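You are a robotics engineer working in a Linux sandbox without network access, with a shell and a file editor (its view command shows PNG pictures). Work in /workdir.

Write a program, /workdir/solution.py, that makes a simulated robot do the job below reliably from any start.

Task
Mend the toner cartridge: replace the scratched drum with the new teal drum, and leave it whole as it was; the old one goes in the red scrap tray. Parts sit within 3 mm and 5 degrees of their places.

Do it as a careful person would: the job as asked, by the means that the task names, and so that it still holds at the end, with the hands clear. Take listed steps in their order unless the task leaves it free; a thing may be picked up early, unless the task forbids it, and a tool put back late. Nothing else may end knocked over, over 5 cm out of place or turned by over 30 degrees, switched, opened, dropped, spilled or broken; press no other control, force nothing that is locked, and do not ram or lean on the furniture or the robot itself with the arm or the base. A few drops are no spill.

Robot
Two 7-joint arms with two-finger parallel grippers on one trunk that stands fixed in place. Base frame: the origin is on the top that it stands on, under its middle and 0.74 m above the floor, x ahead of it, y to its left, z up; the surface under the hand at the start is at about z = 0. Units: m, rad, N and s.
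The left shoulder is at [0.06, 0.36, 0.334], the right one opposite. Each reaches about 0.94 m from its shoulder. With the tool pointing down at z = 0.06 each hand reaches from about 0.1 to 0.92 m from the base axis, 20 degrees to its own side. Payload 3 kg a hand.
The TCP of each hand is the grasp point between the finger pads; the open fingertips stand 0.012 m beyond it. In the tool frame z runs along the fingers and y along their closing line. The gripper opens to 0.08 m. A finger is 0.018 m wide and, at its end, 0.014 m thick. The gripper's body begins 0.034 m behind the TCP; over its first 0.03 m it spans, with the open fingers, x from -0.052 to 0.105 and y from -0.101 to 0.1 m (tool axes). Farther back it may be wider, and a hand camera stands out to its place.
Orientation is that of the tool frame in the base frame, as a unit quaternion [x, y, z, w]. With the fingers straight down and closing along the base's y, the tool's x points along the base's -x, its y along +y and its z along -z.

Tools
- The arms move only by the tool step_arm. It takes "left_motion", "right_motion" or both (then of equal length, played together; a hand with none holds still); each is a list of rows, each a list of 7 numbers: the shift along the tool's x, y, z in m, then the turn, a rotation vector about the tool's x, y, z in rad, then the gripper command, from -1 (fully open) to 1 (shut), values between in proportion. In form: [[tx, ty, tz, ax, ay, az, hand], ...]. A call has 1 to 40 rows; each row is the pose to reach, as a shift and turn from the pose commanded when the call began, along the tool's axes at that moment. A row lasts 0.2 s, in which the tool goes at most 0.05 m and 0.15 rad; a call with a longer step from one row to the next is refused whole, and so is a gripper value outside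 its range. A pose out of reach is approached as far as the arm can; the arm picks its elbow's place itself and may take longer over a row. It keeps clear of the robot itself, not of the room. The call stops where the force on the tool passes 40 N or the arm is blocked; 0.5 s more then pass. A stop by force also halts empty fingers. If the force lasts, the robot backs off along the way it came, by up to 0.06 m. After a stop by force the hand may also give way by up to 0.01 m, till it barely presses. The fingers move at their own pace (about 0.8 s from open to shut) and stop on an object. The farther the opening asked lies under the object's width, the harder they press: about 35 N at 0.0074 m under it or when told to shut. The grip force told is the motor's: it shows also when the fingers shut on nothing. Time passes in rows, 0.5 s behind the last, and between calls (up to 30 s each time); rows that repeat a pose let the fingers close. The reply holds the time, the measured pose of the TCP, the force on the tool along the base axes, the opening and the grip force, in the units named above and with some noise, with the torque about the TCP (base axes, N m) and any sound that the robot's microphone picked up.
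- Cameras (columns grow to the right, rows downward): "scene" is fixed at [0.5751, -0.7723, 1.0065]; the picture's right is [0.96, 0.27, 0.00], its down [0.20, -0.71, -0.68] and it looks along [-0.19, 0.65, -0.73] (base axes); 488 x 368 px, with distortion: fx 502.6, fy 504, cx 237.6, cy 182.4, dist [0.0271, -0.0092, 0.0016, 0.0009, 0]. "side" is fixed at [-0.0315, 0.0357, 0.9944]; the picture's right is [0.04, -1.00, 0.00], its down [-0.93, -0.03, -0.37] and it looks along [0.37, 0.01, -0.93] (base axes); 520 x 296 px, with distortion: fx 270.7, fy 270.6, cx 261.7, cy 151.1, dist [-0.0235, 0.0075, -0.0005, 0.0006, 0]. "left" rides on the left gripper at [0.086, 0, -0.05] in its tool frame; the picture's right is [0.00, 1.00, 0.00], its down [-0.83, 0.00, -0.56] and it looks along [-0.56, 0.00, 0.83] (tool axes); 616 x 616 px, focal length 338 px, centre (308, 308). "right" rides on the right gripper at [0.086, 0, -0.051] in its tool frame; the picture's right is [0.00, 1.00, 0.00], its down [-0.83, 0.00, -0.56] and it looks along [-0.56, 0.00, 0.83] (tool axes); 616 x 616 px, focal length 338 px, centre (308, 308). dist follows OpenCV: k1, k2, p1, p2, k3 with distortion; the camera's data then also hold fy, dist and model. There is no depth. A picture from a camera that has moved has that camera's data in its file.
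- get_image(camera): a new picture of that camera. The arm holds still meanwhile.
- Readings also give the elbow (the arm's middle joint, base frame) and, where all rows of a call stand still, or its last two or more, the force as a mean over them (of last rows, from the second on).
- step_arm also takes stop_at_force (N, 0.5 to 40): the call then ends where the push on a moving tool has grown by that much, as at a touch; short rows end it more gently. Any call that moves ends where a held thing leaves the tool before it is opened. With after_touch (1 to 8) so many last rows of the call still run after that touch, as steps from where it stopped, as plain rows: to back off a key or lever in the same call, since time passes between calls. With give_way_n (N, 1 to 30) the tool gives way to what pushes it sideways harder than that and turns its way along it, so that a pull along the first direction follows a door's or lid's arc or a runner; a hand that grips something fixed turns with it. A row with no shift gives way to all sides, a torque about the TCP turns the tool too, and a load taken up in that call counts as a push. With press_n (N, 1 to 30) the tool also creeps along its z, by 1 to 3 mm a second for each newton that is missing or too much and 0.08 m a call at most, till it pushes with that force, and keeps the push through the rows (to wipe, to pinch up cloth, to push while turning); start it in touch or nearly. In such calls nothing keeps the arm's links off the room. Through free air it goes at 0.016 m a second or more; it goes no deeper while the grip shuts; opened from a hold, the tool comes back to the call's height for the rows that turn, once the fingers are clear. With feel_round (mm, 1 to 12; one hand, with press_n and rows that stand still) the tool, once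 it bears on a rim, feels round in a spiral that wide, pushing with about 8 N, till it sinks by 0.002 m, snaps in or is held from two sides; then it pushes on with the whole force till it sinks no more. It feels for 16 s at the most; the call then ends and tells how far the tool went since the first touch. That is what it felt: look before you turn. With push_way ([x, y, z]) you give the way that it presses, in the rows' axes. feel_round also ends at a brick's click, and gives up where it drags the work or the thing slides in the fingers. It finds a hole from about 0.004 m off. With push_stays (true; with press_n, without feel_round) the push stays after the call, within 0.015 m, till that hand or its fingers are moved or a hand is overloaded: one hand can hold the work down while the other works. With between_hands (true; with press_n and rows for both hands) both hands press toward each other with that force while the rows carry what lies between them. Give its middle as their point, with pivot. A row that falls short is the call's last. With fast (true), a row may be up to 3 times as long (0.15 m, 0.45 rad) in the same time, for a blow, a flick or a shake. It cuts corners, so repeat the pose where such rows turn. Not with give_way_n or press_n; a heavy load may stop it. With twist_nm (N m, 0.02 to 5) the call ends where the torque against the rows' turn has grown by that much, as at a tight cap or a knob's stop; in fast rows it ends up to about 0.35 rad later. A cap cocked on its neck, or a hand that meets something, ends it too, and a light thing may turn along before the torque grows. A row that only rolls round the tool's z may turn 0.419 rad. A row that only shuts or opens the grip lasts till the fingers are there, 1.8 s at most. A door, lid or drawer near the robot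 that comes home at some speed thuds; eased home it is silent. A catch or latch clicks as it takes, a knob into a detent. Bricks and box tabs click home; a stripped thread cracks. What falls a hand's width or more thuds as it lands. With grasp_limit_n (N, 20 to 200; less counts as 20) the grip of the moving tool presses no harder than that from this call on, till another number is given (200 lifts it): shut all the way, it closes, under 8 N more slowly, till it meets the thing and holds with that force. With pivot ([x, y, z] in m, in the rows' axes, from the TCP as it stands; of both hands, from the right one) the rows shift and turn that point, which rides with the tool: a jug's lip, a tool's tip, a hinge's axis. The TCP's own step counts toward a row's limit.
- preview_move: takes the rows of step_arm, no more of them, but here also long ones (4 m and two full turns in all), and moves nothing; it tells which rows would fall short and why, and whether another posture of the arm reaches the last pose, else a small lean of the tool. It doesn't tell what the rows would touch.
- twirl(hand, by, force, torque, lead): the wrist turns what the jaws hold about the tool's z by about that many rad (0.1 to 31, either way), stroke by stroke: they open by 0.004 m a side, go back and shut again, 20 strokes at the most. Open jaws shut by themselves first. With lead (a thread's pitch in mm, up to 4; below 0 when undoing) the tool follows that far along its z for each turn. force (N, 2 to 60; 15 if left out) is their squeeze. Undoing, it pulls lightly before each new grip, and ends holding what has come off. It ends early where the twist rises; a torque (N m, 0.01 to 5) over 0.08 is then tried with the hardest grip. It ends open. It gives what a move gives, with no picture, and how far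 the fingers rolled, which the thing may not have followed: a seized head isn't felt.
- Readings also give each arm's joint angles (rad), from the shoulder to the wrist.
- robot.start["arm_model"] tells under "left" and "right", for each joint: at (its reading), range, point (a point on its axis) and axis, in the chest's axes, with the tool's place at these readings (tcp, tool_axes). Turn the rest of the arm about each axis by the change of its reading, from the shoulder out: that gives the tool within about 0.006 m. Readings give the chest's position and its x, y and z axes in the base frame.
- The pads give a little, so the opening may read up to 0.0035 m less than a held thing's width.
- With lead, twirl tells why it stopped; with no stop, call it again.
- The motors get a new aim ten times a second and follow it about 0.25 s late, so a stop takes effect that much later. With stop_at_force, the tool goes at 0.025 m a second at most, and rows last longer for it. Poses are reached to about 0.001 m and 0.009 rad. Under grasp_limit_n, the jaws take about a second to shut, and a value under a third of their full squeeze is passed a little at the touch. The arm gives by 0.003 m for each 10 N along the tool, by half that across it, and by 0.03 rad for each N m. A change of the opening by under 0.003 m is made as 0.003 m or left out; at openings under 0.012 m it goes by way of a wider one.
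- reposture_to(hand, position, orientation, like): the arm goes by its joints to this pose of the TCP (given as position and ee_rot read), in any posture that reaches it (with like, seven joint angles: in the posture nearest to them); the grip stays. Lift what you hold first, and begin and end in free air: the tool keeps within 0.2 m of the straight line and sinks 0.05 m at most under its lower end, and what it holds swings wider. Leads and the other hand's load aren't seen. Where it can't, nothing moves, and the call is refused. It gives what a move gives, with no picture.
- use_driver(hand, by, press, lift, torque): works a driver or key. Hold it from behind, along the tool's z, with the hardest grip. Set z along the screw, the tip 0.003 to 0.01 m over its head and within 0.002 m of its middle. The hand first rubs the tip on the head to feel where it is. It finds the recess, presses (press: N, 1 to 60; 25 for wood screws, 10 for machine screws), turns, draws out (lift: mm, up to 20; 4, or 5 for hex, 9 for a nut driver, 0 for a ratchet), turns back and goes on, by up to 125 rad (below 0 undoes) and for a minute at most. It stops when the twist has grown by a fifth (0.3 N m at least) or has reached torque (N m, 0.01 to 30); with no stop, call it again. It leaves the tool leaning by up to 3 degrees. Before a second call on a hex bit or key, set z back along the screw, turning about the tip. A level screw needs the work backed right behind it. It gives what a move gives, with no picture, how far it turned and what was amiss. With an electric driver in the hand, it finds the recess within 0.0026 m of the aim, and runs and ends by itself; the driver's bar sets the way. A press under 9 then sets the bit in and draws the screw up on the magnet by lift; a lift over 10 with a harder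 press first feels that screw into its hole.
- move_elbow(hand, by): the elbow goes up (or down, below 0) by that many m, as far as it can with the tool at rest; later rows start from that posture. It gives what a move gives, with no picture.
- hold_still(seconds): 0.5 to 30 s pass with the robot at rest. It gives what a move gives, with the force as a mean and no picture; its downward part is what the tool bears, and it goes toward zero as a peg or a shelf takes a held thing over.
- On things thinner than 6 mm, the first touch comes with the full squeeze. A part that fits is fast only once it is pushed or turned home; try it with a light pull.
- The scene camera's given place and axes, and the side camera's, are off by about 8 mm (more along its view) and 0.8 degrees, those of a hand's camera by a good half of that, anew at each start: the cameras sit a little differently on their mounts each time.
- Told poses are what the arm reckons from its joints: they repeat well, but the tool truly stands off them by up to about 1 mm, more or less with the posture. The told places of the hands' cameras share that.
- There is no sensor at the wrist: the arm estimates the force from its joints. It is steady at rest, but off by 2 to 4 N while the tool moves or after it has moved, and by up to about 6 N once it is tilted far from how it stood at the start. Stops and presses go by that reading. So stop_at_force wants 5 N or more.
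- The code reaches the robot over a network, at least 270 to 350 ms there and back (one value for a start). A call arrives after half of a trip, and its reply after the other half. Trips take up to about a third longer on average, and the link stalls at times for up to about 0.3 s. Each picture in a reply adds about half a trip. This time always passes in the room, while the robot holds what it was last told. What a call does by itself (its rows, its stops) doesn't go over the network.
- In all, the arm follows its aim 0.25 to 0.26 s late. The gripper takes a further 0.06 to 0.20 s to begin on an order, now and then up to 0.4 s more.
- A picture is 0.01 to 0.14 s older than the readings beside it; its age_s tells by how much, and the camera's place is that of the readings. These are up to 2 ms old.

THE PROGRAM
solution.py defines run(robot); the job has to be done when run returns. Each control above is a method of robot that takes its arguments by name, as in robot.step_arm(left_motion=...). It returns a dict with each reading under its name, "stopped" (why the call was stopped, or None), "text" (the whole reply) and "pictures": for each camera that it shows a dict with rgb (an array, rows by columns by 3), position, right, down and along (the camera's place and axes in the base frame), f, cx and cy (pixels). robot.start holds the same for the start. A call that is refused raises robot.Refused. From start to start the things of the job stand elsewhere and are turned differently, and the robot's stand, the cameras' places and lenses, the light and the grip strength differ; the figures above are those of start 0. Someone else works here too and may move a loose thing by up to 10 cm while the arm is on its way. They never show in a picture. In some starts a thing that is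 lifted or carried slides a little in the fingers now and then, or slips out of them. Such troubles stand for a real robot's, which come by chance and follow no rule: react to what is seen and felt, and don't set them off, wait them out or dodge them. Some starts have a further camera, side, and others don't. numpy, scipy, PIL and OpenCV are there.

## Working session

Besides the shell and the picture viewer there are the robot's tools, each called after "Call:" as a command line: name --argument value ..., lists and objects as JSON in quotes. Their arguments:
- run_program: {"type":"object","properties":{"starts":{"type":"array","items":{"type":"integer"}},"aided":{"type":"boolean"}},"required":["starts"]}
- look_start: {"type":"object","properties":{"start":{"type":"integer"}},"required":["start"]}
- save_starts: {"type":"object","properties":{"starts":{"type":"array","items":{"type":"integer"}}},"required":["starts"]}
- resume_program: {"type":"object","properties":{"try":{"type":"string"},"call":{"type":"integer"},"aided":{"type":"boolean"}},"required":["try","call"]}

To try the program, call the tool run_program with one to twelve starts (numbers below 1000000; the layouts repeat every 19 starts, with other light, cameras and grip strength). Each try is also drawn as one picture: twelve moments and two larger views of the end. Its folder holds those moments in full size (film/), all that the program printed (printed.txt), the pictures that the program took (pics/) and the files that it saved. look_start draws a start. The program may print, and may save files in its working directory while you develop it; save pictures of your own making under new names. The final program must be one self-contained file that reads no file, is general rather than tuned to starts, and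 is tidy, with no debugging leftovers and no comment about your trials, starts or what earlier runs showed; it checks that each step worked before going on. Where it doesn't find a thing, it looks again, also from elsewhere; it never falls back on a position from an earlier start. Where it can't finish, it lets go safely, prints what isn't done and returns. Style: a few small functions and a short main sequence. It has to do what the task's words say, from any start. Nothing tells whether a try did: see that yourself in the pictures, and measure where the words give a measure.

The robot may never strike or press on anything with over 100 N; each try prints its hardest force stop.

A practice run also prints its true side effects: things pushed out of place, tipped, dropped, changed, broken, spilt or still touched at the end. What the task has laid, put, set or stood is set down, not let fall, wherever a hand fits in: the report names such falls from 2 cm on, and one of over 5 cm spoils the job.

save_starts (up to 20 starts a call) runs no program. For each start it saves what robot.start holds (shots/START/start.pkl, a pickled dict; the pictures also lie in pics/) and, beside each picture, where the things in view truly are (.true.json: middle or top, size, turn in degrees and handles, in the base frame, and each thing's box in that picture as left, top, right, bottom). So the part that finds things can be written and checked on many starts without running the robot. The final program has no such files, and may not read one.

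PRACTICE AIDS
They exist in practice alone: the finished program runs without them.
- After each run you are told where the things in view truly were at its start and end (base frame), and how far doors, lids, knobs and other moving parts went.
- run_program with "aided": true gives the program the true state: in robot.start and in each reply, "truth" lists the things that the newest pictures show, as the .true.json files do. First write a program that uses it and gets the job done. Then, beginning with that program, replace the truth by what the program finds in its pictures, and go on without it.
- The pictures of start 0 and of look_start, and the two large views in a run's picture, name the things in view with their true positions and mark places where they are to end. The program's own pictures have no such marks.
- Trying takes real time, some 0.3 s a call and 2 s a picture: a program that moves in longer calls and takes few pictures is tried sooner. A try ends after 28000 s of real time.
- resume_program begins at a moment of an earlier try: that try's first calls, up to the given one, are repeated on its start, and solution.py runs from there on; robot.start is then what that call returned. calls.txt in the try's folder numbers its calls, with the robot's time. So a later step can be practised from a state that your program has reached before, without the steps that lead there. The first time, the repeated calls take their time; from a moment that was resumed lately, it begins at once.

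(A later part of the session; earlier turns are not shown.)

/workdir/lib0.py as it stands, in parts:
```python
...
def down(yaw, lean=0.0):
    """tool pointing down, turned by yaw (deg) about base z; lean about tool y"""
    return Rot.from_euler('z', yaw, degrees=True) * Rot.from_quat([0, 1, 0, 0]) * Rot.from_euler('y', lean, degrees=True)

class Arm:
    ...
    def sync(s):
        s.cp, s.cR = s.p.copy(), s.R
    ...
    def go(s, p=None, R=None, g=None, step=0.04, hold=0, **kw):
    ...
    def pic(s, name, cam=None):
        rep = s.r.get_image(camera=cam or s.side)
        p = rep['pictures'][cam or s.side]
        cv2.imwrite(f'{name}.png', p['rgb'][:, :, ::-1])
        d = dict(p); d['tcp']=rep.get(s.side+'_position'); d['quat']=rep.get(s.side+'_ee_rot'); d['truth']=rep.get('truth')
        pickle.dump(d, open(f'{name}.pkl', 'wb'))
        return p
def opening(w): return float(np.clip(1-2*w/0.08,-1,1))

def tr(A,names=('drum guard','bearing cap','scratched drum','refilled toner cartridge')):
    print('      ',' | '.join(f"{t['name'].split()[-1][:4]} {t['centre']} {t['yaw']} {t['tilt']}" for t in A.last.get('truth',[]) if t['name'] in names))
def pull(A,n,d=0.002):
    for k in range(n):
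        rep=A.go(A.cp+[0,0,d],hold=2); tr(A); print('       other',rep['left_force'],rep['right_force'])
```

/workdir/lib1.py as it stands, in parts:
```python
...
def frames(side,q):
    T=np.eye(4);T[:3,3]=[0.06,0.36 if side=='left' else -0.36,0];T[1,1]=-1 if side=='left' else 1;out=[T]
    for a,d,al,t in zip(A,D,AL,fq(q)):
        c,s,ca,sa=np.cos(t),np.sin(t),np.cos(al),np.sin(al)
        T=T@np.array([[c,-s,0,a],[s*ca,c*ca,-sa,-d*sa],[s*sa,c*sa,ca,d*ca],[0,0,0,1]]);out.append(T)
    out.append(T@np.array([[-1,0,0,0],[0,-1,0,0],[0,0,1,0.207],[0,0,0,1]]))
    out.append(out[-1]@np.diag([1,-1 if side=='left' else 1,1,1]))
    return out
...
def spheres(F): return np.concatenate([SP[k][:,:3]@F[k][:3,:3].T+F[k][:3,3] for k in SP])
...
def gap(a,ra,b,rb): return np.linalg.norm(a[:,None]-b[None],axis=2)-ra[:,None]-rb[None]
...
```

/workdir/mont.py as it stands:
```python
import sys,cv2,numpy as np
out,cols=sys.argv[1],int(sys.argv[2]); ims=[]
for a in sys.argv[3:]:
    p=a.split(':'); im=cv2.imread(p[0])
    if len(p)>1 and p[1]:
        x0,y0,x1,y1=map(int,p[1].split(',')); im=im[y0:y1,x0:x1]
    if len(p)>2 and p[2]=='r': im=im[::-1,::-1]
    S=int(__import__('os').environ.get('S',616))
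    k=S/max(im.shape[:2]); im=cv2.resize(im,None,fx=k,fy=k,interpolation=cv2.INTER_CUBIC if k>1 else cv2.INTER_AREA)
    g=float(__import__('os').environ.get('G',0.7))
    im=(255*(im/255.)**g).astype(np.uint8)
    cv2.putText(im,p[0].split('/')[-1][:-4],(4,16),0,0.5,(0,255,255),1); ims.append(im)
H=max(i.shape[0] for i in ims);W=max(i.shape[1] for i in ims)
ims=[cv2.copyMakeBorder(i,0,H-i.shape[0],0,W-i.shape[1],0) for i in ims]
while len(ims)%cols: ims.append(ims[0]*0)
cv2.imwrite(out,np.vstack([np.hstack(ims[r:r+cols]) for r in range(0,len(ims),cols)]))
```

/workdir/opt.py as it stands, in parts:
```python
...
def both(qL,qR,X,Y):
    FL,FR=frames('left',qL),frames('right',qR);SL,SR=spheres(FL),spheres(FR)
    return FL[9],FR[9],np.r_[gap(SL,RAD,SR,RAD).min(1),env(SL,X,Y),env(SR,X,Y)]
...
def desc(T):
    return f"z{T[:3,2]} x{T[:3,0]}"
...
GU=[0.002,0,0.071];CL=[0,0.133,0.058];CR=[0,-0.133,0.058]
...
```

```bash
cd /workdir; d=$(ls -d runs/* | tail -1); cut -c1-260 $d/printed.txt | head -24 | tail -20; tail -3 $d/calls.txt; python3 mont.py view/m.png 3 $d/d_{hold,up,up_l}.png
```

```text
left go [0.35 0.2  0.3 ] -> [0.3499 0.1999 0.2999] F [-1.5 -0.8  0.9] open 0.0 gf 27.4 rot err [-0.004 -0.008 -0.004] stopped None []
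Traceback (most recent call last):
  File "solution.py", line 97, in run
    holdon(L,[0.47,0.21,0.04,2.74,-2.17,-0.13,1.17],[0.255,0.14,0.05]); L.pic('d_hold')
    ~~~~~~^^^^^^^^^^^^^^^^^^^^^^^^^^^^^^^^^^^^^^^^^^^^^^^^^^^^^^^^^^^^
  File "solution.py", line 90, in holdon
    post(Ar,q,p,0.12); Ar.go(p+[0,0,0.02],g=1); Ar.go(p-[0,0,0.005],stop_at_force=6)
    ~~~~^^^^^^^^^^^^^
  File "solution.py", line 86, in post
    rep=Ar.r.reposture_to(hand=Ar.side,position=[float(p[0]),float(p[1]),float(p[2]+lift)],orientation=[float(v) for v in R.as_quat()],like=[float(v) for v in q])
Refused: it found no way there; nothing moved
2 2.6 s step_arm
3 6.2 s step_arm
4 8.5 s step_arm[ WARN:0@0.009] global loadsave.cpp:275 findDecoder imread_('runs/009_start0/d_hold.png'): can't open/read file: check file path/integrity
Traceback (most recent call last):
  File "/workdir/mont.py", line 9, in <module>
    k=S/max(im.shape[:2]); im=cv2.resize(im,None,fx=k,fy=k,interpolation=cv2.INTER_CUBIC if k>1 else cv2.INTER_AREA)
            ^^^^^^^^
AttributeError: 'NoneType' object has no attribute 'shape'
```

```bash
cd /workdir; cat > opt2.py <<'E'
from opt import *
import sys
def solve(X,Y,puller,pp,hx,hy,q0,maxlean=20,holdlean=50,want=0.04,axis=0):
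    def f(q):
        TL,TR,c=both(q[:7],q[7:],X,Y); TP,TH=(TL,TR) if puller=='left' else (TR,TL)
        tip=TH[:3,3]+TH[:3,2]*0.012-[X,Y,0]
        lp=np.degrees(np.arccos(np.clip(-TP[2,2],-1,1)));lh=np.degrees(np.arccos(np.clip(-TH[2,2],-1,1)))
        return np.r_[(TP[:3,3]-[X,Y,0]-pp)*300,TP[[1-axis,2],1]*50,(tip-[hx,np.clip(tip[1],*hy),0.05])*300,max(0,lp-maxlean),max(0,lh-holdlean),np.maximum(0,want-c)*60,TP[:2,2]*0.5,TH[:2,2]*0.2,q[[2,9]]*0.2,q[[4,11]]*0.03]
    lo=np.tile([-1,-0.6,-0.7,0.3,-1.1,0.12,-3.5],2);hi=np.tile([2.2,1.2,0.7,2.97,1.1,2.5,1.95],2)
    r=least_squares(f,np.clip(q0,lo+1e-3,hi-1e-3),bounds=(lo,hi),max_nfev=80)
    return r.x,r.cost
def search(X,Y,*a,n=10,show=2,**k):
    rng=np.random.default_rng(0);out=[]
    for i in range(n):
        q0=np.r_[[1,0.1,0,2.7,0,0.6,-0.8],[1,0.2,0,2.5,0,0.4,-0.8]]+rng.normal(size=14)*np.tile([.2,.1,.2,.1,.4,.2,1.8],2)
        out.append(solve(X,Y,*a,q0,**k))
    out.sort(key=lambda t:t[1]);last=None
    for q,c in out:
        if last is not None and abs(q-last).max()<0.3: continue
        last=q;TL,TR,cl=both(q[:7],q[7:],X,Y);TH=TL if a[0]=='right' else TR
        print(f' cost {c:.2f} clr {cl.min():.3f} y {TH[1,3]+TH[1,2]*0.012-Y:.3f} L',q[:7],desc(TL),'R',q[7:],desc(TR));show-=1
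        if not show:break
if __name__=='__main__':
  for X,Y in[(0.198,0.04),(0.098,0.09),(0.198,0.14)]:
    print(X,Y,'guard R x');search(X,Y,'right',GU,0.055,(-0.11,0.11))
    print(X,Y,'guard R y');search(X,Y,'right',GU,0.055,(-0.11,0.11),axis=1)
    print(X,Y,'guard L x');search(X,Y,'left',GU,0.055,(-0.11,0.11),show=1)
    print(X,Y,'capL');search(X,Y,'right',CL,0.05,(0,0.11),show=1)
    print(X,Y,'capR');search(X,Y,'right',CR,0.05,(-0.11,0),show=1)
E
OMP_NUM_THREADS=1 python3 opt2.py
```

```text
0.198 0.04 guard R x
 cost 0.07 clr 0.037 y -0.110 L [0.63 0.55 0.43 2.11 0.06 1.   0.49] z[-0.45  0.25 -0.85] x[-0.74  0.42  0.52] R [ 1.52  0.29 -0.25  2.47 -0.01  0.65 -3.43] z[ 0.   -0.26 -0.96] x[ 0.    0.96 -0.26]
 cost 0.08 clr 0.036 y 0.110 L [-0.12  0.09  0.7   2.97 -1.1   0.12  0.1 ] z[ 0.07  0.02 -1.  ] x[-0.01  1.    0.01] R [ 1.71  0.27 -0.3   2.64  1.1   0.12 -1.23] z[ 0.    0.2  -0.98] x[ 0.   -0.98 -0.2 ]
0.198 0.04 guard R y
 cost 0.14 clr 0.035 y 0.110 L [ 0.76  0.05  0.    2.9   1.07  0.47 -3.4 ] z[-0.31 -0.25 -0.92] x[ 0.95 -0.04 -0.31] R [ 1.54  0.23 -0.32  2.63 -0.74  0.27  1.95] z[ 0.26  0.   -0.96] x[-0.96 -0.   -0.26]
 cost 0.38 clr 0.032 y -0.110 L [ 1.26  0.46 -0.22  2.2   0.57  0.93 -3.5 ] z[-0.46  0.11 -0.88] x[ 0.49 -0.8  -0.35] R [ 2.05  0.31 -0.7   2.66  0.18  0.22  1.2 ] z[ 0.16 -0.   -0.99] x[-0.99  0.   -0.16]
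0.198 0.04 guard L x
 cost 0.01 clr 0.039 y -0.110 L [ 1.34  0.1  -0.13  2.89  0.24  0.12 -0.6 ] z[-0.   -0.05 -1.  ] x[-0.    1.   -0.05] R [ 0.4   0.16  0.58  2.87  0.34  0.12 -1.06] z[-0.09  0.09 -0.99] x[ 0.12 -0.99 -0.1 ]
0.198 0.04 capL
 cost 0.06 clr 0.035 y -0.000 L [0.4  0.36 0.48 2.47 0.24 0.85 0.16] z[-0.54  0.13 -0.83] x[-0.71  0.45  0.53] R [ 1.43  0.51 -0.11  2.12  0.05  0.61 -3.42] z[ 0.   -0.11 -0.99] x[ 0.    0.99 -0.11]
0.198 0.04 capR
 cost 0.00 clr 0.040 y 0.000 L [ 0.57  0.2   0.29  2.77 -0.95  0.12  0.41] z[ 0.1  -0.05 -0.99] x[-0.18  0.98 -0.07] R [ 0.98  0.07  0.07  2.97 -0.23  0.16 -0.3 ] z[ 0.   -0.06 -1.  ] x[-0.   -1.    0.06]
0.098 0.09 guard R x
 cost 1.45 clr 0.021 y -0.111 L [0.83 0.48 0.24 2.29 0.52 1.12 0.27] z[-0.73  0.22 -0.64] x[-0.58  0.29  0.76] R [ 0.98  0.3   0.41  2.58 -0.48  0.22 -2.88] z[ 0.    0.09 -1.  ] x[-0.    1.    0.09]
 cost 7.34 clr 0.008 y 0.111 L [ 0.83  0.1  -0.08  2.9   0.5   0.89 -0.73] z[-0.68  0.13 -0.72] x[-0.36  0.8   0.48] R [ 1.14  0.28  0.26  2.62 -0.43  0.12 -2.9 ] z[ 0.01  0.14 -0.99] x[0.   0.99 0.14]
0.098 0.09 guard R y
 cost 1.64 clr 0.022 y -0.110 L [0.47 0.56 0.59 2.3  0.29 1.05 0.59] z[-0.72  0.24 -0.66] x[-0.64  0.15  0.75] R [ 0.72  0.38  0.7   2.48 -0.91  0.52 -0.93] z[ 0.16 -0.   -0.99] x[0.99 0.   0.16]
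 cost 1.69 clr 0.023 y 0.111 L [ 1.34  0.1  -0.7   2.97  0.89  0.9  -0.32] z[-0.69 -0.19 -0.7 ] x[-0.73  0.17  0.66] R [ 1.79  0.3  -0.29  2.5   0.67  0.46  0.89] z[-0.2   0.   -0.98] x[-0.98 -0.    0.2 ]
0.098 0.09 guard L x
 cost 1.16 clr 0.025 y 0.110 L [ 1.68  0.02 -0.24  2.88 -0.07  0.59 -0.06] z[ 0.    0.34 -0.94] x[0.   0.94 0.34] R [ 0.92  0.73  0.41  1.81  0.14  1.05 -3.24] z[-0.47 -0.24 -0.85] x[ 0.19  0.91 -0.36]
0.098 0.09 capL
 cost 0.84 clr 0.031 y -0.000 L [0.56 0.29 0.5  2.61 0.16 0.95 0.02] z[-0.51  0.41 -0.75] x[-0.4   0.66  0.64] R [ 1.7   0.54 -0.16  2.19  0.35  0.24 -0.33] z[ 0.    0.19 -0.98] x[-0.   -0.98 -0.19]
0.098 0.09 capR
 cost 2.82 clr 0.018 y -0.002 L [ 0.76  0.06  0.29  2.97 -1.1   0.12 -0.03] z[ 0.11 -0.01 -0.99] x[0.56 0.83 0.06] R [ 0.46  0.2   0.7   2.88 -1.1   0.12  0.67] z[ 0.    0.06 -1.  ] x[ 0.01 -1.   -0.06]
0.198 0.14 guard R x
 cost 0.18 clr 0.033 y 0.110 L [ 0.43  0.   -0.03  2.97  0.47  0.61 -2.21] z[-0.44 -0.09 -0.89] x[ 0.49  0.81 -0.33] R [ 1.61  0.42 -0.18  2.38  1.1   0.12  1.94] z[ 0.    0.3  -0.96] x[-0.    0.96  0.3 ]
 cost 0.21 clr 0.035 y -0.110 L [0.59 0.41 0.28 2.35 0.33 1.   0.13] z[-0.62  0.16 -0.77] x[-0.67  0.41  0.62] R [ 1.14  0.45  0.16  2.17 -0.19  0.73 -3.26] z[ 0.   -0.2  -0.98] x[ 0.    0.98 -0.2 ]
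0.198 0.14 guard R y
 cost 0.08 clr 0.036 y 0.099 L [ 0.48  0.   -0.01  2.97  0.43  0.58 -2.25] z[-0.41 -0.04 -0.91] x[ 0.61  0.73 -0.31] R [ 1.33  0.4  -0.01  2.31 -0.8   0.48 -1.09] z[ 0.34  0.   -0.94] x[0.94 0.   0.34]
 cost 0.26 clr 0.032 y 0.110 L [ 0.52  0.05 -0.3   2.96  0.97  0.75  0.43] z[-0.4  -0.47 -0.79] x[-0.28 -0.75  0.6 ] R [ 1.47  0.4  -0.14  2.32 -0.72  0.44 -1.15] z[ 0.34 -0.   -0.94] x[ 0.94 -0.    0.34]
0.198 0.14 guard L x
 cost 2.04 clr 0.023 y -0.111 L [ 1.64 -0.05 -0.64  2.97 -0.39  0.49 -0.19] z[ 0.    0.29 -0.96] x[-0.    0.96  0.29] R [0.22 0.43 0.64 2.5  1.1  0.62 0.31] z[-0.54  0.47 -0.7 ] x[-0.65  0.29  0.7 ]
0.198 0.14 capL
 cost 1.96 clr 0.021 y -0.000 L [ 0.95  0.17 -0.13  2.69  0.18  0.8  -3.5 ] z[-0.41  0.28 -0.87] x[ 0.43 -0.78 -0.45] R [ 1.77  0.71 -0.41  1.92  0.68  0.45 -0.7 ] z[-0.    0.19 -0.98] x[ 0.   -0.98 -0.19]
0.198 0.14 capR
 cost 0.00 clr 0.040 y -0.002 L [ 0.79  0.04  0.08  2.94 -0.01  0.32 -0.82] z[-0.1   0.12 -0.99] x[0.12 0.99 0.11] R [ 1.37  0.22 -0.1   2.75  0.31  0.13 -0.6 ] z[-0.    0.05 -1.  ] x[ 0.   -1.   -0.05]
```

```bash
cd /workdir; cat >> lib1.py <<'E'
def ori(q,side): return Rot.from_matrix(frames(side,q)[9][:3,:3])
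def clr(rep):
    a,b=spheres(frames('left',rep['left_joint angles'])),spheres(frames('right',rep['right_joint angles']))
    print('   clearance',round(gap(a,RAD,b,RAD).min(),3),rep['left_joint angles'],rep['right_joint angles'])
def hold2(Ar,R,tip,n=28):
    p=np.array(tip)-R.apply([0,0,0.012])
    Ar.go(p+[0.15,0,0.15],R,g=1); clr(Ar.last); Ar.go(p+[0.02,0,0.03]); clr(Ar.last); Ar.go(p+[0,0,0.015]); Ar.go(p-[0,0,0.005],stop_at_force=6)
    Ar.go(hold=8,press_n=n,push_way=[float(v) for v in Ar.cR.inv().apply([0,0,-1])],push_stays=True); Ar.sync(); clr(Ar.last)
E
cat > ex5.py <<'E'
def run(robot):
    L = Arm(robot, 'left'); R = Arm(robot, 'right')
    L.go(L.cp*[1,1,0]+[0,0,0.36])
    R.go(R.cp*[1,1,0]+[0,0,0.36]); R.go([0.3,-0.07,0.3],down(90),g=opening(0.04)); R.go([0.25,0,0.25],down(180)); R.go([0.2,0.04,0.2],down(270))
    R.go([0.203,0.04,0.1],down(270,-15));R.go([0.203,0.04,0.073],stop_at_force=8); R.go(g=1); R.pic('d_grip')
    RL=ori([0.63,0.55,0.43,2.11,0.06,1.,0.49],'left')
    L.go([0.46,0.1,0.33],g=1)
    hold2(L,RL,[0.255,-0.07,0.05]); L.pic('d_hold')
    pull(R,8)
    R.go(R.cp+[0,0,0.02]); R.pic('d_up'); L.pic('d_up_l'); tr(L)
E
cat lib0.py lib1.py ex5.py > solution.py
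```

```text
(no output)
```

Call:
run_program --starts '[0]' --aided true

```text
start 0: the program ran to its end; ended at 46 s after 27 calls; force stops 0; side effects: tc body is still touched; tc guard is still touched; picture: runs/010_start0/film.png
truly, at the start (base frame, m): new teal drum middle [0.338, 0.096, 0.026], turned -84.0 degrees; bearing cap middle [0.198, 0.173, 0.046], turned -90.0 degrees; bearing cap middle [0.198, -0.093, 0.046], turned -90.0 degrees; drum guard middle [0.207, 0.04, 0.057], turned -90.0 degrees; scratched drum middle [0.198, 0.04, 0.034], turned -90.0 degrees; tray top [0.438, 0.04, 0.004], turned -90.0 degrees; cartridge leaflet middle [0.611, 0.096, 0.133], turned -92.0 degrees; key chart middle [0.529, -0.41, 0.133], turned -90.0 degrees; red scrap tray middle [0.438, 0.04, 0.015], turned -90.0 degrees; drum cradle middle [0.338, 0.096, 0.012], turned -84.0 degrees; six key cap middle [0.334, -0.208, 0.014], turned -90.0 degrees; lock key cap middle [0.334, -0.25, 0.014], turned -90.0 degrees
truly, at the end (base frame, m): new teal drum middle [0.338, 0.096, 0.026], turned -84.0 degrees; bearing cap middle [0.194, 0.172, 0.046], turned -90.0 degrees; bearing cap middle [0.194, -0.094, 0.046], turned -90.0 degrees; drum guard middle [0.202, 0.04, 0.092], turned -90.0 degrees; scratched drum middle [0.193, 0.039, 0.034], turned -90.0 degrees; tray top [0.438, 0.04, 0.004], turned -90.0 degrees; refilled toner cartridge middle [0.222, 0.039, 0.025], turned -90.0 degrees; zero key cap middle [0.292, -0.2, 0.014], turned -90.0 degrees; back key cap middle [0.25, -0.208, 0.014], turned -90.0 degrees; six key cap middle [0.334, -0.208, 0.014], turned -90.0 degrees; drum cradle middle [0.338, 0.096, 0.012], turned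 -84.0 degrees; eight key cap middle [0.25, -0.25, 0.014], turned -90.0 degrees; minus key cap middle [0.292, -0.25, 0.014], turned -90.0 degrees; key drying rack middle [0.296, -0.25, 0.007], turned -90.0 degrees; lock key cap middle [0.334, -0.25, 0.014], turned -90.0 degrees; red scrap tray middle [0.438, 0.04, 0.015], turned -90.0 degrees
err [-0.003 -0.002  0.   ] stopped None []
       cap [0.194, 0.172, 0.046] -90.0 0 | cap [0.194, -0.094, 0.046] -90.0 0 | guar [0.203, 0.04, 0.062] -90.0 0 | drum [0.193, 0.039, 0.034] -90.0 15 | cart [0.222, 0.039, 0.025] -90.0 0
       other [-4.2, 4.2, 28.0] [0.4, -0.2, -1.3]
right go [0.203 0.04  0.081] -> [0.2025 0.0403 0.0801] F [ 0.4  0.1 -2. ] open 0.0133 gf 35.2 rot err [-0.003 -0.002  0.   ] stopped None []
       cap [0.194, 0.172, 0.046] -90.0 0 | cap [0.194, -0.094, 0.046] -90.0 0 | guar [0.203, 0.04, 0.064] -90.0 0 | drum [0.193, 0.039, 0.034] -90.0 15 | cart [0.222, 0.039, 0.025] -90.0 0
       other [-4.2, 4.1, 28.2] [0.4, 0.1, -2.0]
right go [0.203 0.04  0.083] -> [0.2023 0.0402 0.0826] F [ 0.3 -0.1 -2.1] open 0.0133 gf 35.1 rot err [-0.003 -0.002  0.   ] stopped None []
       cap [0.194, 0.172, 0.046] -90.0 0 | cap [0.194, -0.094, 0.046] -90.0 0 | guar [0.203, 0.04, 0.066] -90.0 0 | drum [0.193, 0.039, 0.034] -90.0 15 | cart [0.222, 0.039, 0.025] -90.0 0
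       other [-4.2, 4.1, 28.1] [0.3, -0.1, -2.1]
right go [0.203 0.04  0.085] -> [0.2023 0.0404 0.0842] F [ 0.2  0.2 -2.8] open 0.0133 gf 35.2 rot err [-0.003 -0.002  0.   ] stopped None []
       cap [0.194, 0.172, 0.046] -90.0 0 | cap [0.194, -0.094, 0.046] -90.0 0 | guar [0.202, 0.04, 0.068] -90.0 0 | drum [0.193, 0.039, 0.034] -90.0 15 | cart [0.222, 0.039, 0.025] -90.0 0
       other [-4.1, 4.2, 28.0] [0.2, 0.2, -2.8]
right go [0.203 0.04  0.087] -> [0.2025 0.0403 0.0861] F [ 0.   0.8 -2.5] open 0.0133 gf 34.8 rot err [-0.003 -0.002  0.   ] stopped None []
       cap [0.194, 0.172, 0.046] -90.0 0 | cap [0.194, -0.094, 0.046] -90.0 0 | guar [0.202, 0.04, 0.07] -90.0 0 | drum [0.193, 0.039, 0.034] -90.0 15 | cart [0.222, 0.039, 0.025] -90.0 0
       other [-4.1, 4.2, 28.0] [0.0, 0.8, -2.5]
right go [0.203 0.04  0.089] -> [0.2022 0.0402 0.0879] F [-0.1  0.7 -1.8] open 0.0133 gf 35.2 rot err [-0.003 -0.002  0.   ] stopped None []
       cap [0.194, 0.172, 0.046] -90.0 0 | cap [0.194, -0.094, 0.046] -90.0 0 | guar [0.202, 0.04, 0.072] -90.0 0 | drum [0.193, 0.039, 0.034] -90.0 15 | cart [0.222, 0.039, 0.025] -90.0 0
       other [-4.1, 4.1, 28.1] [-0.1, 0.7, -1.8]
right go [0.203 0.04  0.109] -> [0.2026 0.0403 0.1084] F [-0.3  0.3 -1.7] open 0.0133 gf 34.7 rot err [-0.003 -0.002  0.   ] stopped None []
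       cap [0.194, 0.173, 0.046] -90.0 0 | cap [0.194, -0.093, 0.046] -90.0 0 | guar [0.203, 0.04, 0.057] -90.0 0 | drum [0.193, 0.04, 0.034] -90.0 15 | cart [0.222, 0.04, 0.025] -90.0 0
```

```bash
cd /workdir; d=$(ls -d runs/* | tail -1); cut -c1-230 $d/printed.txt | head -34 | tail -27; tail -3 $d/calls.txt; python3 mont.py view/m.png 3 $d/d_{hold,up,up_l}.png
```

```text
right go [0.203 0.04  0.073] -> [0.203  0.0401 0.0727] F [1.3 0.4 1.6] open 0.0133 gf 34.9 rot err [-0.003 -0.002  0.   ] stopped None []
left go [0.46 0.1  0.33] -> [0.4601 0.0996 0.3298] F [-0.8 -0.9  0. ] open 0.0 gf 26.9 rot err [-0.004  0.002  0.   ] stopped None []
left go [ 0.4104 -0.0731  0.2103] -> [ 0.4099 -0.0735  0.2101] F [ 0.5 -1.1  1.9] open 0.0 gf 27.0 rot err [-0.002 -0.004  0.   ] stopped None []
   clearance 0.104 [0.459, 0.511, 0.442, 1.696, -0.016, 1.485, 0.387] [1.197, 0.274, 0.047, 2.464, -0.161, 0.66, -3.328]
left go [ 0.2804 -0.0731  0.0903] -> [ 0.2804 -0.0735  0.0903] F [ 0.3 -1.5  4.4] open 0.0 gf 27.3 rot err [-0.003 -0.002 -0.002] stopped None []
   clearance 0.03 [0.545, 0.522, 0.485, 2.075, 0.024, 1.079, 0.494] [1.196, 0.274, 0.047, 2.464, -0.161, 0.66, -3.328]
left go [ 0.2604 -0.0731  0.0753] -> [ 0.261  -0.0733  0.0757] F [ 0.6 -0.1  2.7] open 0.0 gf 27.5 rot err [-0.    -0.002 -0.003] stopped None []
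left go [ 0.2604 -0.0731  0.0553] -> [ 0.2607 -0.0738  0.0653] F [-0.3 -2.4  3.9] open 0.0 gf 27.6 rot err [-0.001 -0.002 -0.001] stopped stopped in row 1 (left hand): the force on the tool changed by as much as was asked; the com
left go [ 0.2607 -0.0738  0.0653] -> [ 0.2607 -0.0738  0.0651] F [-5.   5.7 28.8] open 0.0 gf 27.2 rot err [-0.001  0.002 -0.   ] stopped None []
   clearance 0.027 [0.571, 0.56, 0.482, 2.107, 0.019, 1.009, 0.515] [1.196, 0.274, 0.047, 2.464, -0.161, 0.66, -3.328]
right go [0.203 0.04  0.075] -> [0.2027 0.0394 0.0728] F [ 0.8  0.4 -4.8] open 0.0133 gf 35.2 rot err [-0.003 -0.002  0.   ] stopped None []
       cap [0.194, 0.172, 0.046] -90.0 0 | cap [0.194, -0.094, 0.046] -90.0 0 | guar [0.203, 0.039, 0.057] -90.0 0 | drum [0.193, 0.039, 0.034] -90.0 15 | cart [0.222, 0.039, 0.025] -90.0 0
       other [-4.1, 4.3, 28.2] [0.8, 0.4, -4.8]
right go [0.203 0.04  0.077] -> [0.2025 0.0404 0.0767] F [ 0.6  0.4 -0.8] open 0.0133 gf 34.1 rot err [-0.003 -0.002  0.   ] stopped None ['heard: pop']
       cap [0.194, 0.172, 0.046] -90.0 0 | cap [0.194, -0.094, 0.046] -90.0 0 | guar [0.203, 0.04, 0.06] -90.0 0 | drum [0.193, 0.039, 0.034] -90.0 15 | cart [0.222, 0.039, 0.025] -90.0 0
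       other [-4.2, 4.2, 28.0] [0.6, 0.4, -0.8]
right go [0.203 0.04  0.079] -> [0.2025 0.0404 0.0785] F [ 0.4 -0.2 -1.3] open 0.0133 gf 34.5 rot err [-0.003 -0.002  0.   ] stopped None []
       cap [0.194, 0.172, 0.046] -90.0 0 | cap [0.194, -0.094, 0.046] -90.0 0 | guar [0.203, 0.04, 0.062] -90.0 0 | drum [0.193, 0.039, 0.034] -90.0 15 | cart [0.222, 0.039, 0.025] -90.0 0
       other [-4.2, 4.2, 28.0] [0.4, -0.2, -1.3]
right go [0.203 0.04  0.081] -> [0.2025 0.0403 0.0801] F [ 0.4  0.1 -2. ] open 0.0133 gf 35.2 rot err [-0.003 -0.002  0.   ] stopped None []
       cap [0.194, 0.172, 0.046] -90.0 0 | cap [0.194, -0.094, 0.046] -90.0 0 | guar [0.203, 0.04, 0.064] -90.0 0 | drum [0.193, 0.039, 0.034] -90.0 15 | cart [0.222, 0.039, 0.025] -90.0 0
       other [-4.2, 4.1, 28.2] [0.4, 0.1, -2.0]
right go [0.203 0.04  0.083] -> [0.2023 0.0402 0.0826] F [ 0.3 -0.1 -2.1] open 0.0133 gf 35.1 rot err [-0.003 -0.002  0.   ] stopped None []
       cap [0.194, 0.172, 0.046] -90.0 0 | cap [0.194, -0.094, 0.046] -90.0 0 | guar [0.203, 0.04, 0.066] -90.0 0 | drum [0.193, 0.039, 0.034] -90.0 15 | cart [0.222, 0.039, 0.025] -90.0 0
       other [-4.2, 4.1, 28.1] [0.3, -0.1, -2.1]
right go [0.203 0.04  0.085] -> [0.2023 0.0404 0.0842] F [ 0.2  0.2 -2.8] open 0.0133 gf 35.2 rot err [-0.003 -0.002  0.   ] stopped None []
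       cap [0.194, 0.172, 0.046] -90.0 0 | cap [0.194, -0.094, 0.046] -90.0 0 | guar [0.202, 0.04, 0.068] -90.0 0 | drum [0.193, 0.039, 0.034] -90.0 15 | cart [0.222, 0.039, 0.025] -90.0 0
25 44.9 s step_arm
26 45.2 s get_image
27 45.9 s get_image
```

```bash
cd /workdir; ls; cat lib0.py; cat lib1.py; cat ex5.py
```

```text
arms_data.pkl
coll.py
ex1.py
ex2.py
ex3.py
ex4.py
ex5.py
ex6.py
fitg.py
geo.py
kin.py
lib0.py
lib1.py
mont.py
opt.py
opt2.py
ov.py
pics
runs
shots
solution.py
start0
summ.py
view
import numpy as np, cv2, json, pickle
from scipy.spatial.transform import Rotation as Rot

def down(yaw, lean=0.0):
    """tool pointing down, turned by yaw (deg) about base z; lean about tool y"""
    return Rot.from_euler('z', yaw, degrees=True) * Rot.from_quat([0, 1, 0, 0]) * Rot.from_euler('y', lean, degrees=True)

class Arm:
    def __init__(s, robot, side):
        s.r, s.side = robot, side
        s.take(robot.start); s.sync(); s.g = 1 - 2*s.opening/0.08
        s.g=float(np.clip(s.g,-1,1))
        if s.last[side+'_grasp_force']>3: s.g=1.0
    def take(s, rep):
        s.last = rep
        s.p = np.array(rep[s.side+'_position']); s.R = Rot.from_quat(rep[s.side+'_ee_rot'])
        s.opening = rep[s.side+'_opening']; s.F = np.array(rep[s.side+'_force'])
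    def sync(s):
        s.cp, s.cR = s.p.copy(), s.R
    def rows(s, way, step=0.04, turn=0.13):
        rows = []; p0, R0 = s.cp, s.cR
        for p, R, g in way:
            p = np.array(p, float)
            dr = (R0.inv()*R).as_rotvec()
            n = max(1, int(np.ceil(max(np.linalg.norm(p-p0)/step, np.linalg.norm(dr)/turn))))
            for k in range(1, n+1):
                pk = p0+(p-p0)*k/n; Rk = R0*Rot.from_rotvec(dr*k/n)
                rows.append([*s.cR.inv().apply(pk-s.cp), *(s.cR.inv()*Rk).as_rotvec(), g])
            p0, R0 = p, R
        return [[float(v) for v in r] for r in rows]
    def go(s, p=None, R=None, g=None, step=0.04, hold=0, **kw):
        p = s.cp if p is None else np.array(p, float); R = s.cR if R is None else R
        if g is not None: s.g = g
        rows = s.rows([(p, R, s.g)], step); rows += [rows[-1]]*hold
        rep = s.r.step_arm(**{s.side+'_motion': rows}, **kw)
        s.take(rep); s.cp, s.cR = p, R
        if rep['stopped'] or np.linalg.norm(s.p-p) > 0.006: s.sync()
        print(s.side, 'go', np.round(p, 4), '->', s.p, 'F', s.F, 'open', s.opening, 'gf', rep[s.side+'_grasp_force'], 'rot err', np.round((R.inv()*s.R).as_rotvec(),3), 'stopped', rep['stopped'], [l for l in rep['text'].split('\n') if not l.startswith(('left_','right_','chest','time','left joints','right joints','stops so','stopped in'))])
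        return rep
    def pic(s, name, cam=None):
        rep = s.r.get_image(camera=cam or s.side)
        p = rep['pictures'][cam or s.side]
        cv2.imwrite(f'{name}.png', p['rgb'][:, :, ::-1])
        d = dict(p); d['tcp']=rep.get(s.side+'_position'); d['quat']=rep.get(s.side+'_ee_rot'); d['truth']=rep.get('truth')
        pickle.dump(d, open(f'{name}.pkl', 'wb'))
        return p
def opening(w): return float(np.clip(1-2*w/0.08,-1,1))

def tr(A,names=('drum guard','bearing cap','scratched drum','refilled toner cartridge')):
    print('      ',' | '.join(f"{t['name'].split()[-1][:4]} {t['centre']} {t['yaw']} {t['tilt']}" for t in A.last.get('truth',[]) if t['name'] in names))
def pull(A,n,d=0.002):
    for k in range(n):
        rep=A.go(A.cp+[0,0,d],hold=2); tr(A); print('       other',rep['left_force'],rep['right_force'])
import numpy as np
from scipy.spatial.transform import Rotation as Rot
from scipy.optimize import least_squares, minimize
# Franka frames; reading -> franka angles
def fq(q): return np.array([q[0],q[1],q[2],-q[3],q[4],np.pi-q[5],q[6]])
A=[0,0,0,0.0825,-0.0825,0,0.088];D=[0.334,0,0.316,0,0.384,0,0];AL=np.array([0,-1,1,1,-1,1,1])*np.pi/2
def frames(side,q):
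    T=np.eye(4);T[:3,3]=[0.06,0.36 if side=='left' else -0.36,0];T[1,1]=-1 if side=='left' else 1;out=[T]
    for a,d,al,t in zip(A,D,AL,fq(q)):
        c,s,ca,sa=np.cos(t),np.sin(t),np.cos(al),np.sin(al)
        T=T@np.array([[c,-s,0,a],[s*ca,c*ca,-sa,-d*sa],[s*sa,c*sa,ca,d*ca],[0,0,0,1]]);out.append(T)
    out.append(T@np.array([[-1,0,0,0],[0,-1,0,0],[0,0,1,0.207],[0,0,0,1]]))
    out.append(out[-1]@np.diag([1,-1 if side=='left' else 1,1,1]))
    return out
def seg(a,b,r,n): return [[*(np.array(a)+(np.array(b)-a)*t),r] for t in np.linspace(0,1,n)]
SP={0:seg([0,0,0.03],[0,0,0.12],0.07,3)+[[-0.08,0,0.04,0.075]],
1:seg([0,0,-0.18],[0,-0.03,-0.06],0.06,3)+seg([0,-0.02,0],[0,-0.075,0],0.06,2),
2:seg([0,0,0.02],[0,0,0.075],0.06,2)+seg([0,-0.07,0.03],[0,-0.18,0],0.06,3),
3:seg([0,0,-0.1],[0.04,0.03,-0.04],0.058,2)+seg([0.0825,0.02,0],[0.0825,0.06,0],0.055,2),
4:seg([0,0,0.02],[0,0,0.06],0.055,2)+seg([-0.04,0.04,0.03],[-0.0825,0.1,0],0.058,2),
5:seg([0,0,-0.25],[0,0.02,-0.19],0.058,2)+seg([0,0.075,-0.14],[0,0.095,-0.06],0.033,3)+seg([0,0.04,0],[0,0.08,0],0.05,2),
6:[[0,0,0,0.05]]+seg([0.088,0.055,0],[0.088,-0.02,0],0.047,3),
7:seg([0,0,0.06],[0,0,0.09],0.044,2),
8:[[0,-0.06,-0.125,0.028]]+seg([0,-0.075,-0.06],[0,0.075,-0.06],0.027,7)+seg([0,-0.072,-0.085],[0,0.072,-0.085],0.031,6)+[[0.095,0,-0.063,0.02],[0.06,0,-0.085,0.018],[0.035,0,-0.105,0.015],[-0.04,0,-0.06,0.014],[-0.04,0,-0.09,0.014]]+seg([0,0,0],[0,0,-0.03],0.016,3)}
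SP={k:np.array(v,float) for k,v in SP.items()}
LINK=np.concatenate([[k]*len(v) for k,v in SP.items()]);RAD=np.concatenate([v[:,3] for v in SP.values()])
def spheres(F): return np.concatenate([SP[k][:,:3]@F[k][:3,:3].T+F[k][:3,3] for k in SP])
POST=np.array(seg([-0.01,0,0.12],[-0.11,0,0.7],0.022,25)+seg([-0.1,0,0.1],[0.042,0,0.1],0.022,10)+[[-0.01,0,0.03,0.05]])
def gap(a,ra,b,rb): return np.linalg.norm(a[:,None]-b[None],axis=2)-ra[:,None]-rb[None]
RG=np.array([[-2.86234, 2.86234], [-1.72788, 1.72788], [-2.86234, 2.86234], [0.10472, 3.03687], [-2.86234, 2.86234], [-0.57596, 3.12414], [-3.64774, 2.07694]])
def post(Ar,q,p,lift=0.1):
    T=frames(Ar.side,q)[9]; R=Rot.from_matrix(T[:3,:3])
    rep=Ar.r.reposture_to(hand=Ar.side,position=[float(p[0]),float(p[1]),float(p[2]+lift)],orientation=[float(v) for v in R.as_quat()],like=[float(v) for v in q])
    Ar.take(rep); Ar.cp=np.array(p)+[0,0,lift]; Ar.cR=R; print('post',Ar.side,Ar.p,rep[Ar.side+'_joint angles'],rep['stopped'],rep['time'])
def holdon(Ar,q,tip,n=28):
    T=frames(Ar.side,q)[9]; p=np.array(tip)-T[:3,2]*0.012
    post(Ar,q,p,0.12); Ar.go(p+[0,0,0.02],g=1); Ar.go(p-[0,0,0.005],stop_at_force=6)
    Ar.go(hold=8,press_n=n,push_way=[float(v) for v in Ar.cR.inv().apply([0,0,-1])],push_stays=True); Ar.sync(); print(Ar.last[Ar.side+'_joint angles'])
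def ori(q,side): return Rot.from_matrix(frames(side,q)[9][:3,:3])
def clr(rep):
    a,b=spheres(frames('left',rep['left_joint angles'])),spheres(frames('right',rep['right_joint angles']))
    print('   clearance',round(gap(a,RAD,b,RAD).min(),3),rep['left_joint angles'],rep['right_joint angles'])
def hold2(Ar,R,tip,n=28):
    p=np.array(tip)-R.apply([0,0,0.012])
    Ar.go(p+[0.15,0,0.15],R,g=1); clr(Ar.last); Ar.go(p+[0.02,0,0.03]); clr(Ar.last); Ar.go(p+[0,0,0.015]); Ar.go(p-[0,0,0.005],stop_at_force=6)
    Ar.go(hold=8,press_n=n,push_way=[float(v) for v in Ar.cR.inv().apply([0,0,-1])],push_stays=True); Ar.sync(); clr(Ar.last)
def run(robot):
    L = Arm(robot, 'left'); R = Arm(robot, 'right')
    L.go(L.cp*[1,1,0]+[0,0,0.36])
    R.go(R.cp*[1,1,0]+[0,0,0.36]); R.go([0.3,-0.07,0.3],down(90),g=opening(0.04)); R.go([0.25,0,0.25],down(180)); R.go([0.2,0.04,0.2],down(270))
    R.go([0.203,0.04,0.1],down(270,-15));R.go([0.203,0.04,0.073],stop_at_force=8); R.go(g=1); R.pic('d_grip')
    RL=ori([0.63,0.55,0.43,2.11,0.06,1.,0.49],'left')
    L.go([0.46,0.1,0.33],g=1)
    hold2(L,RL,[0.255,-0.07,0.05]); L.pic('d_hold')
    pull(R,8)
    R.go(R.cp+[0,0,0.02]); R.pic('d_up'); L.pic('d_up_l'); tr(L)
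```

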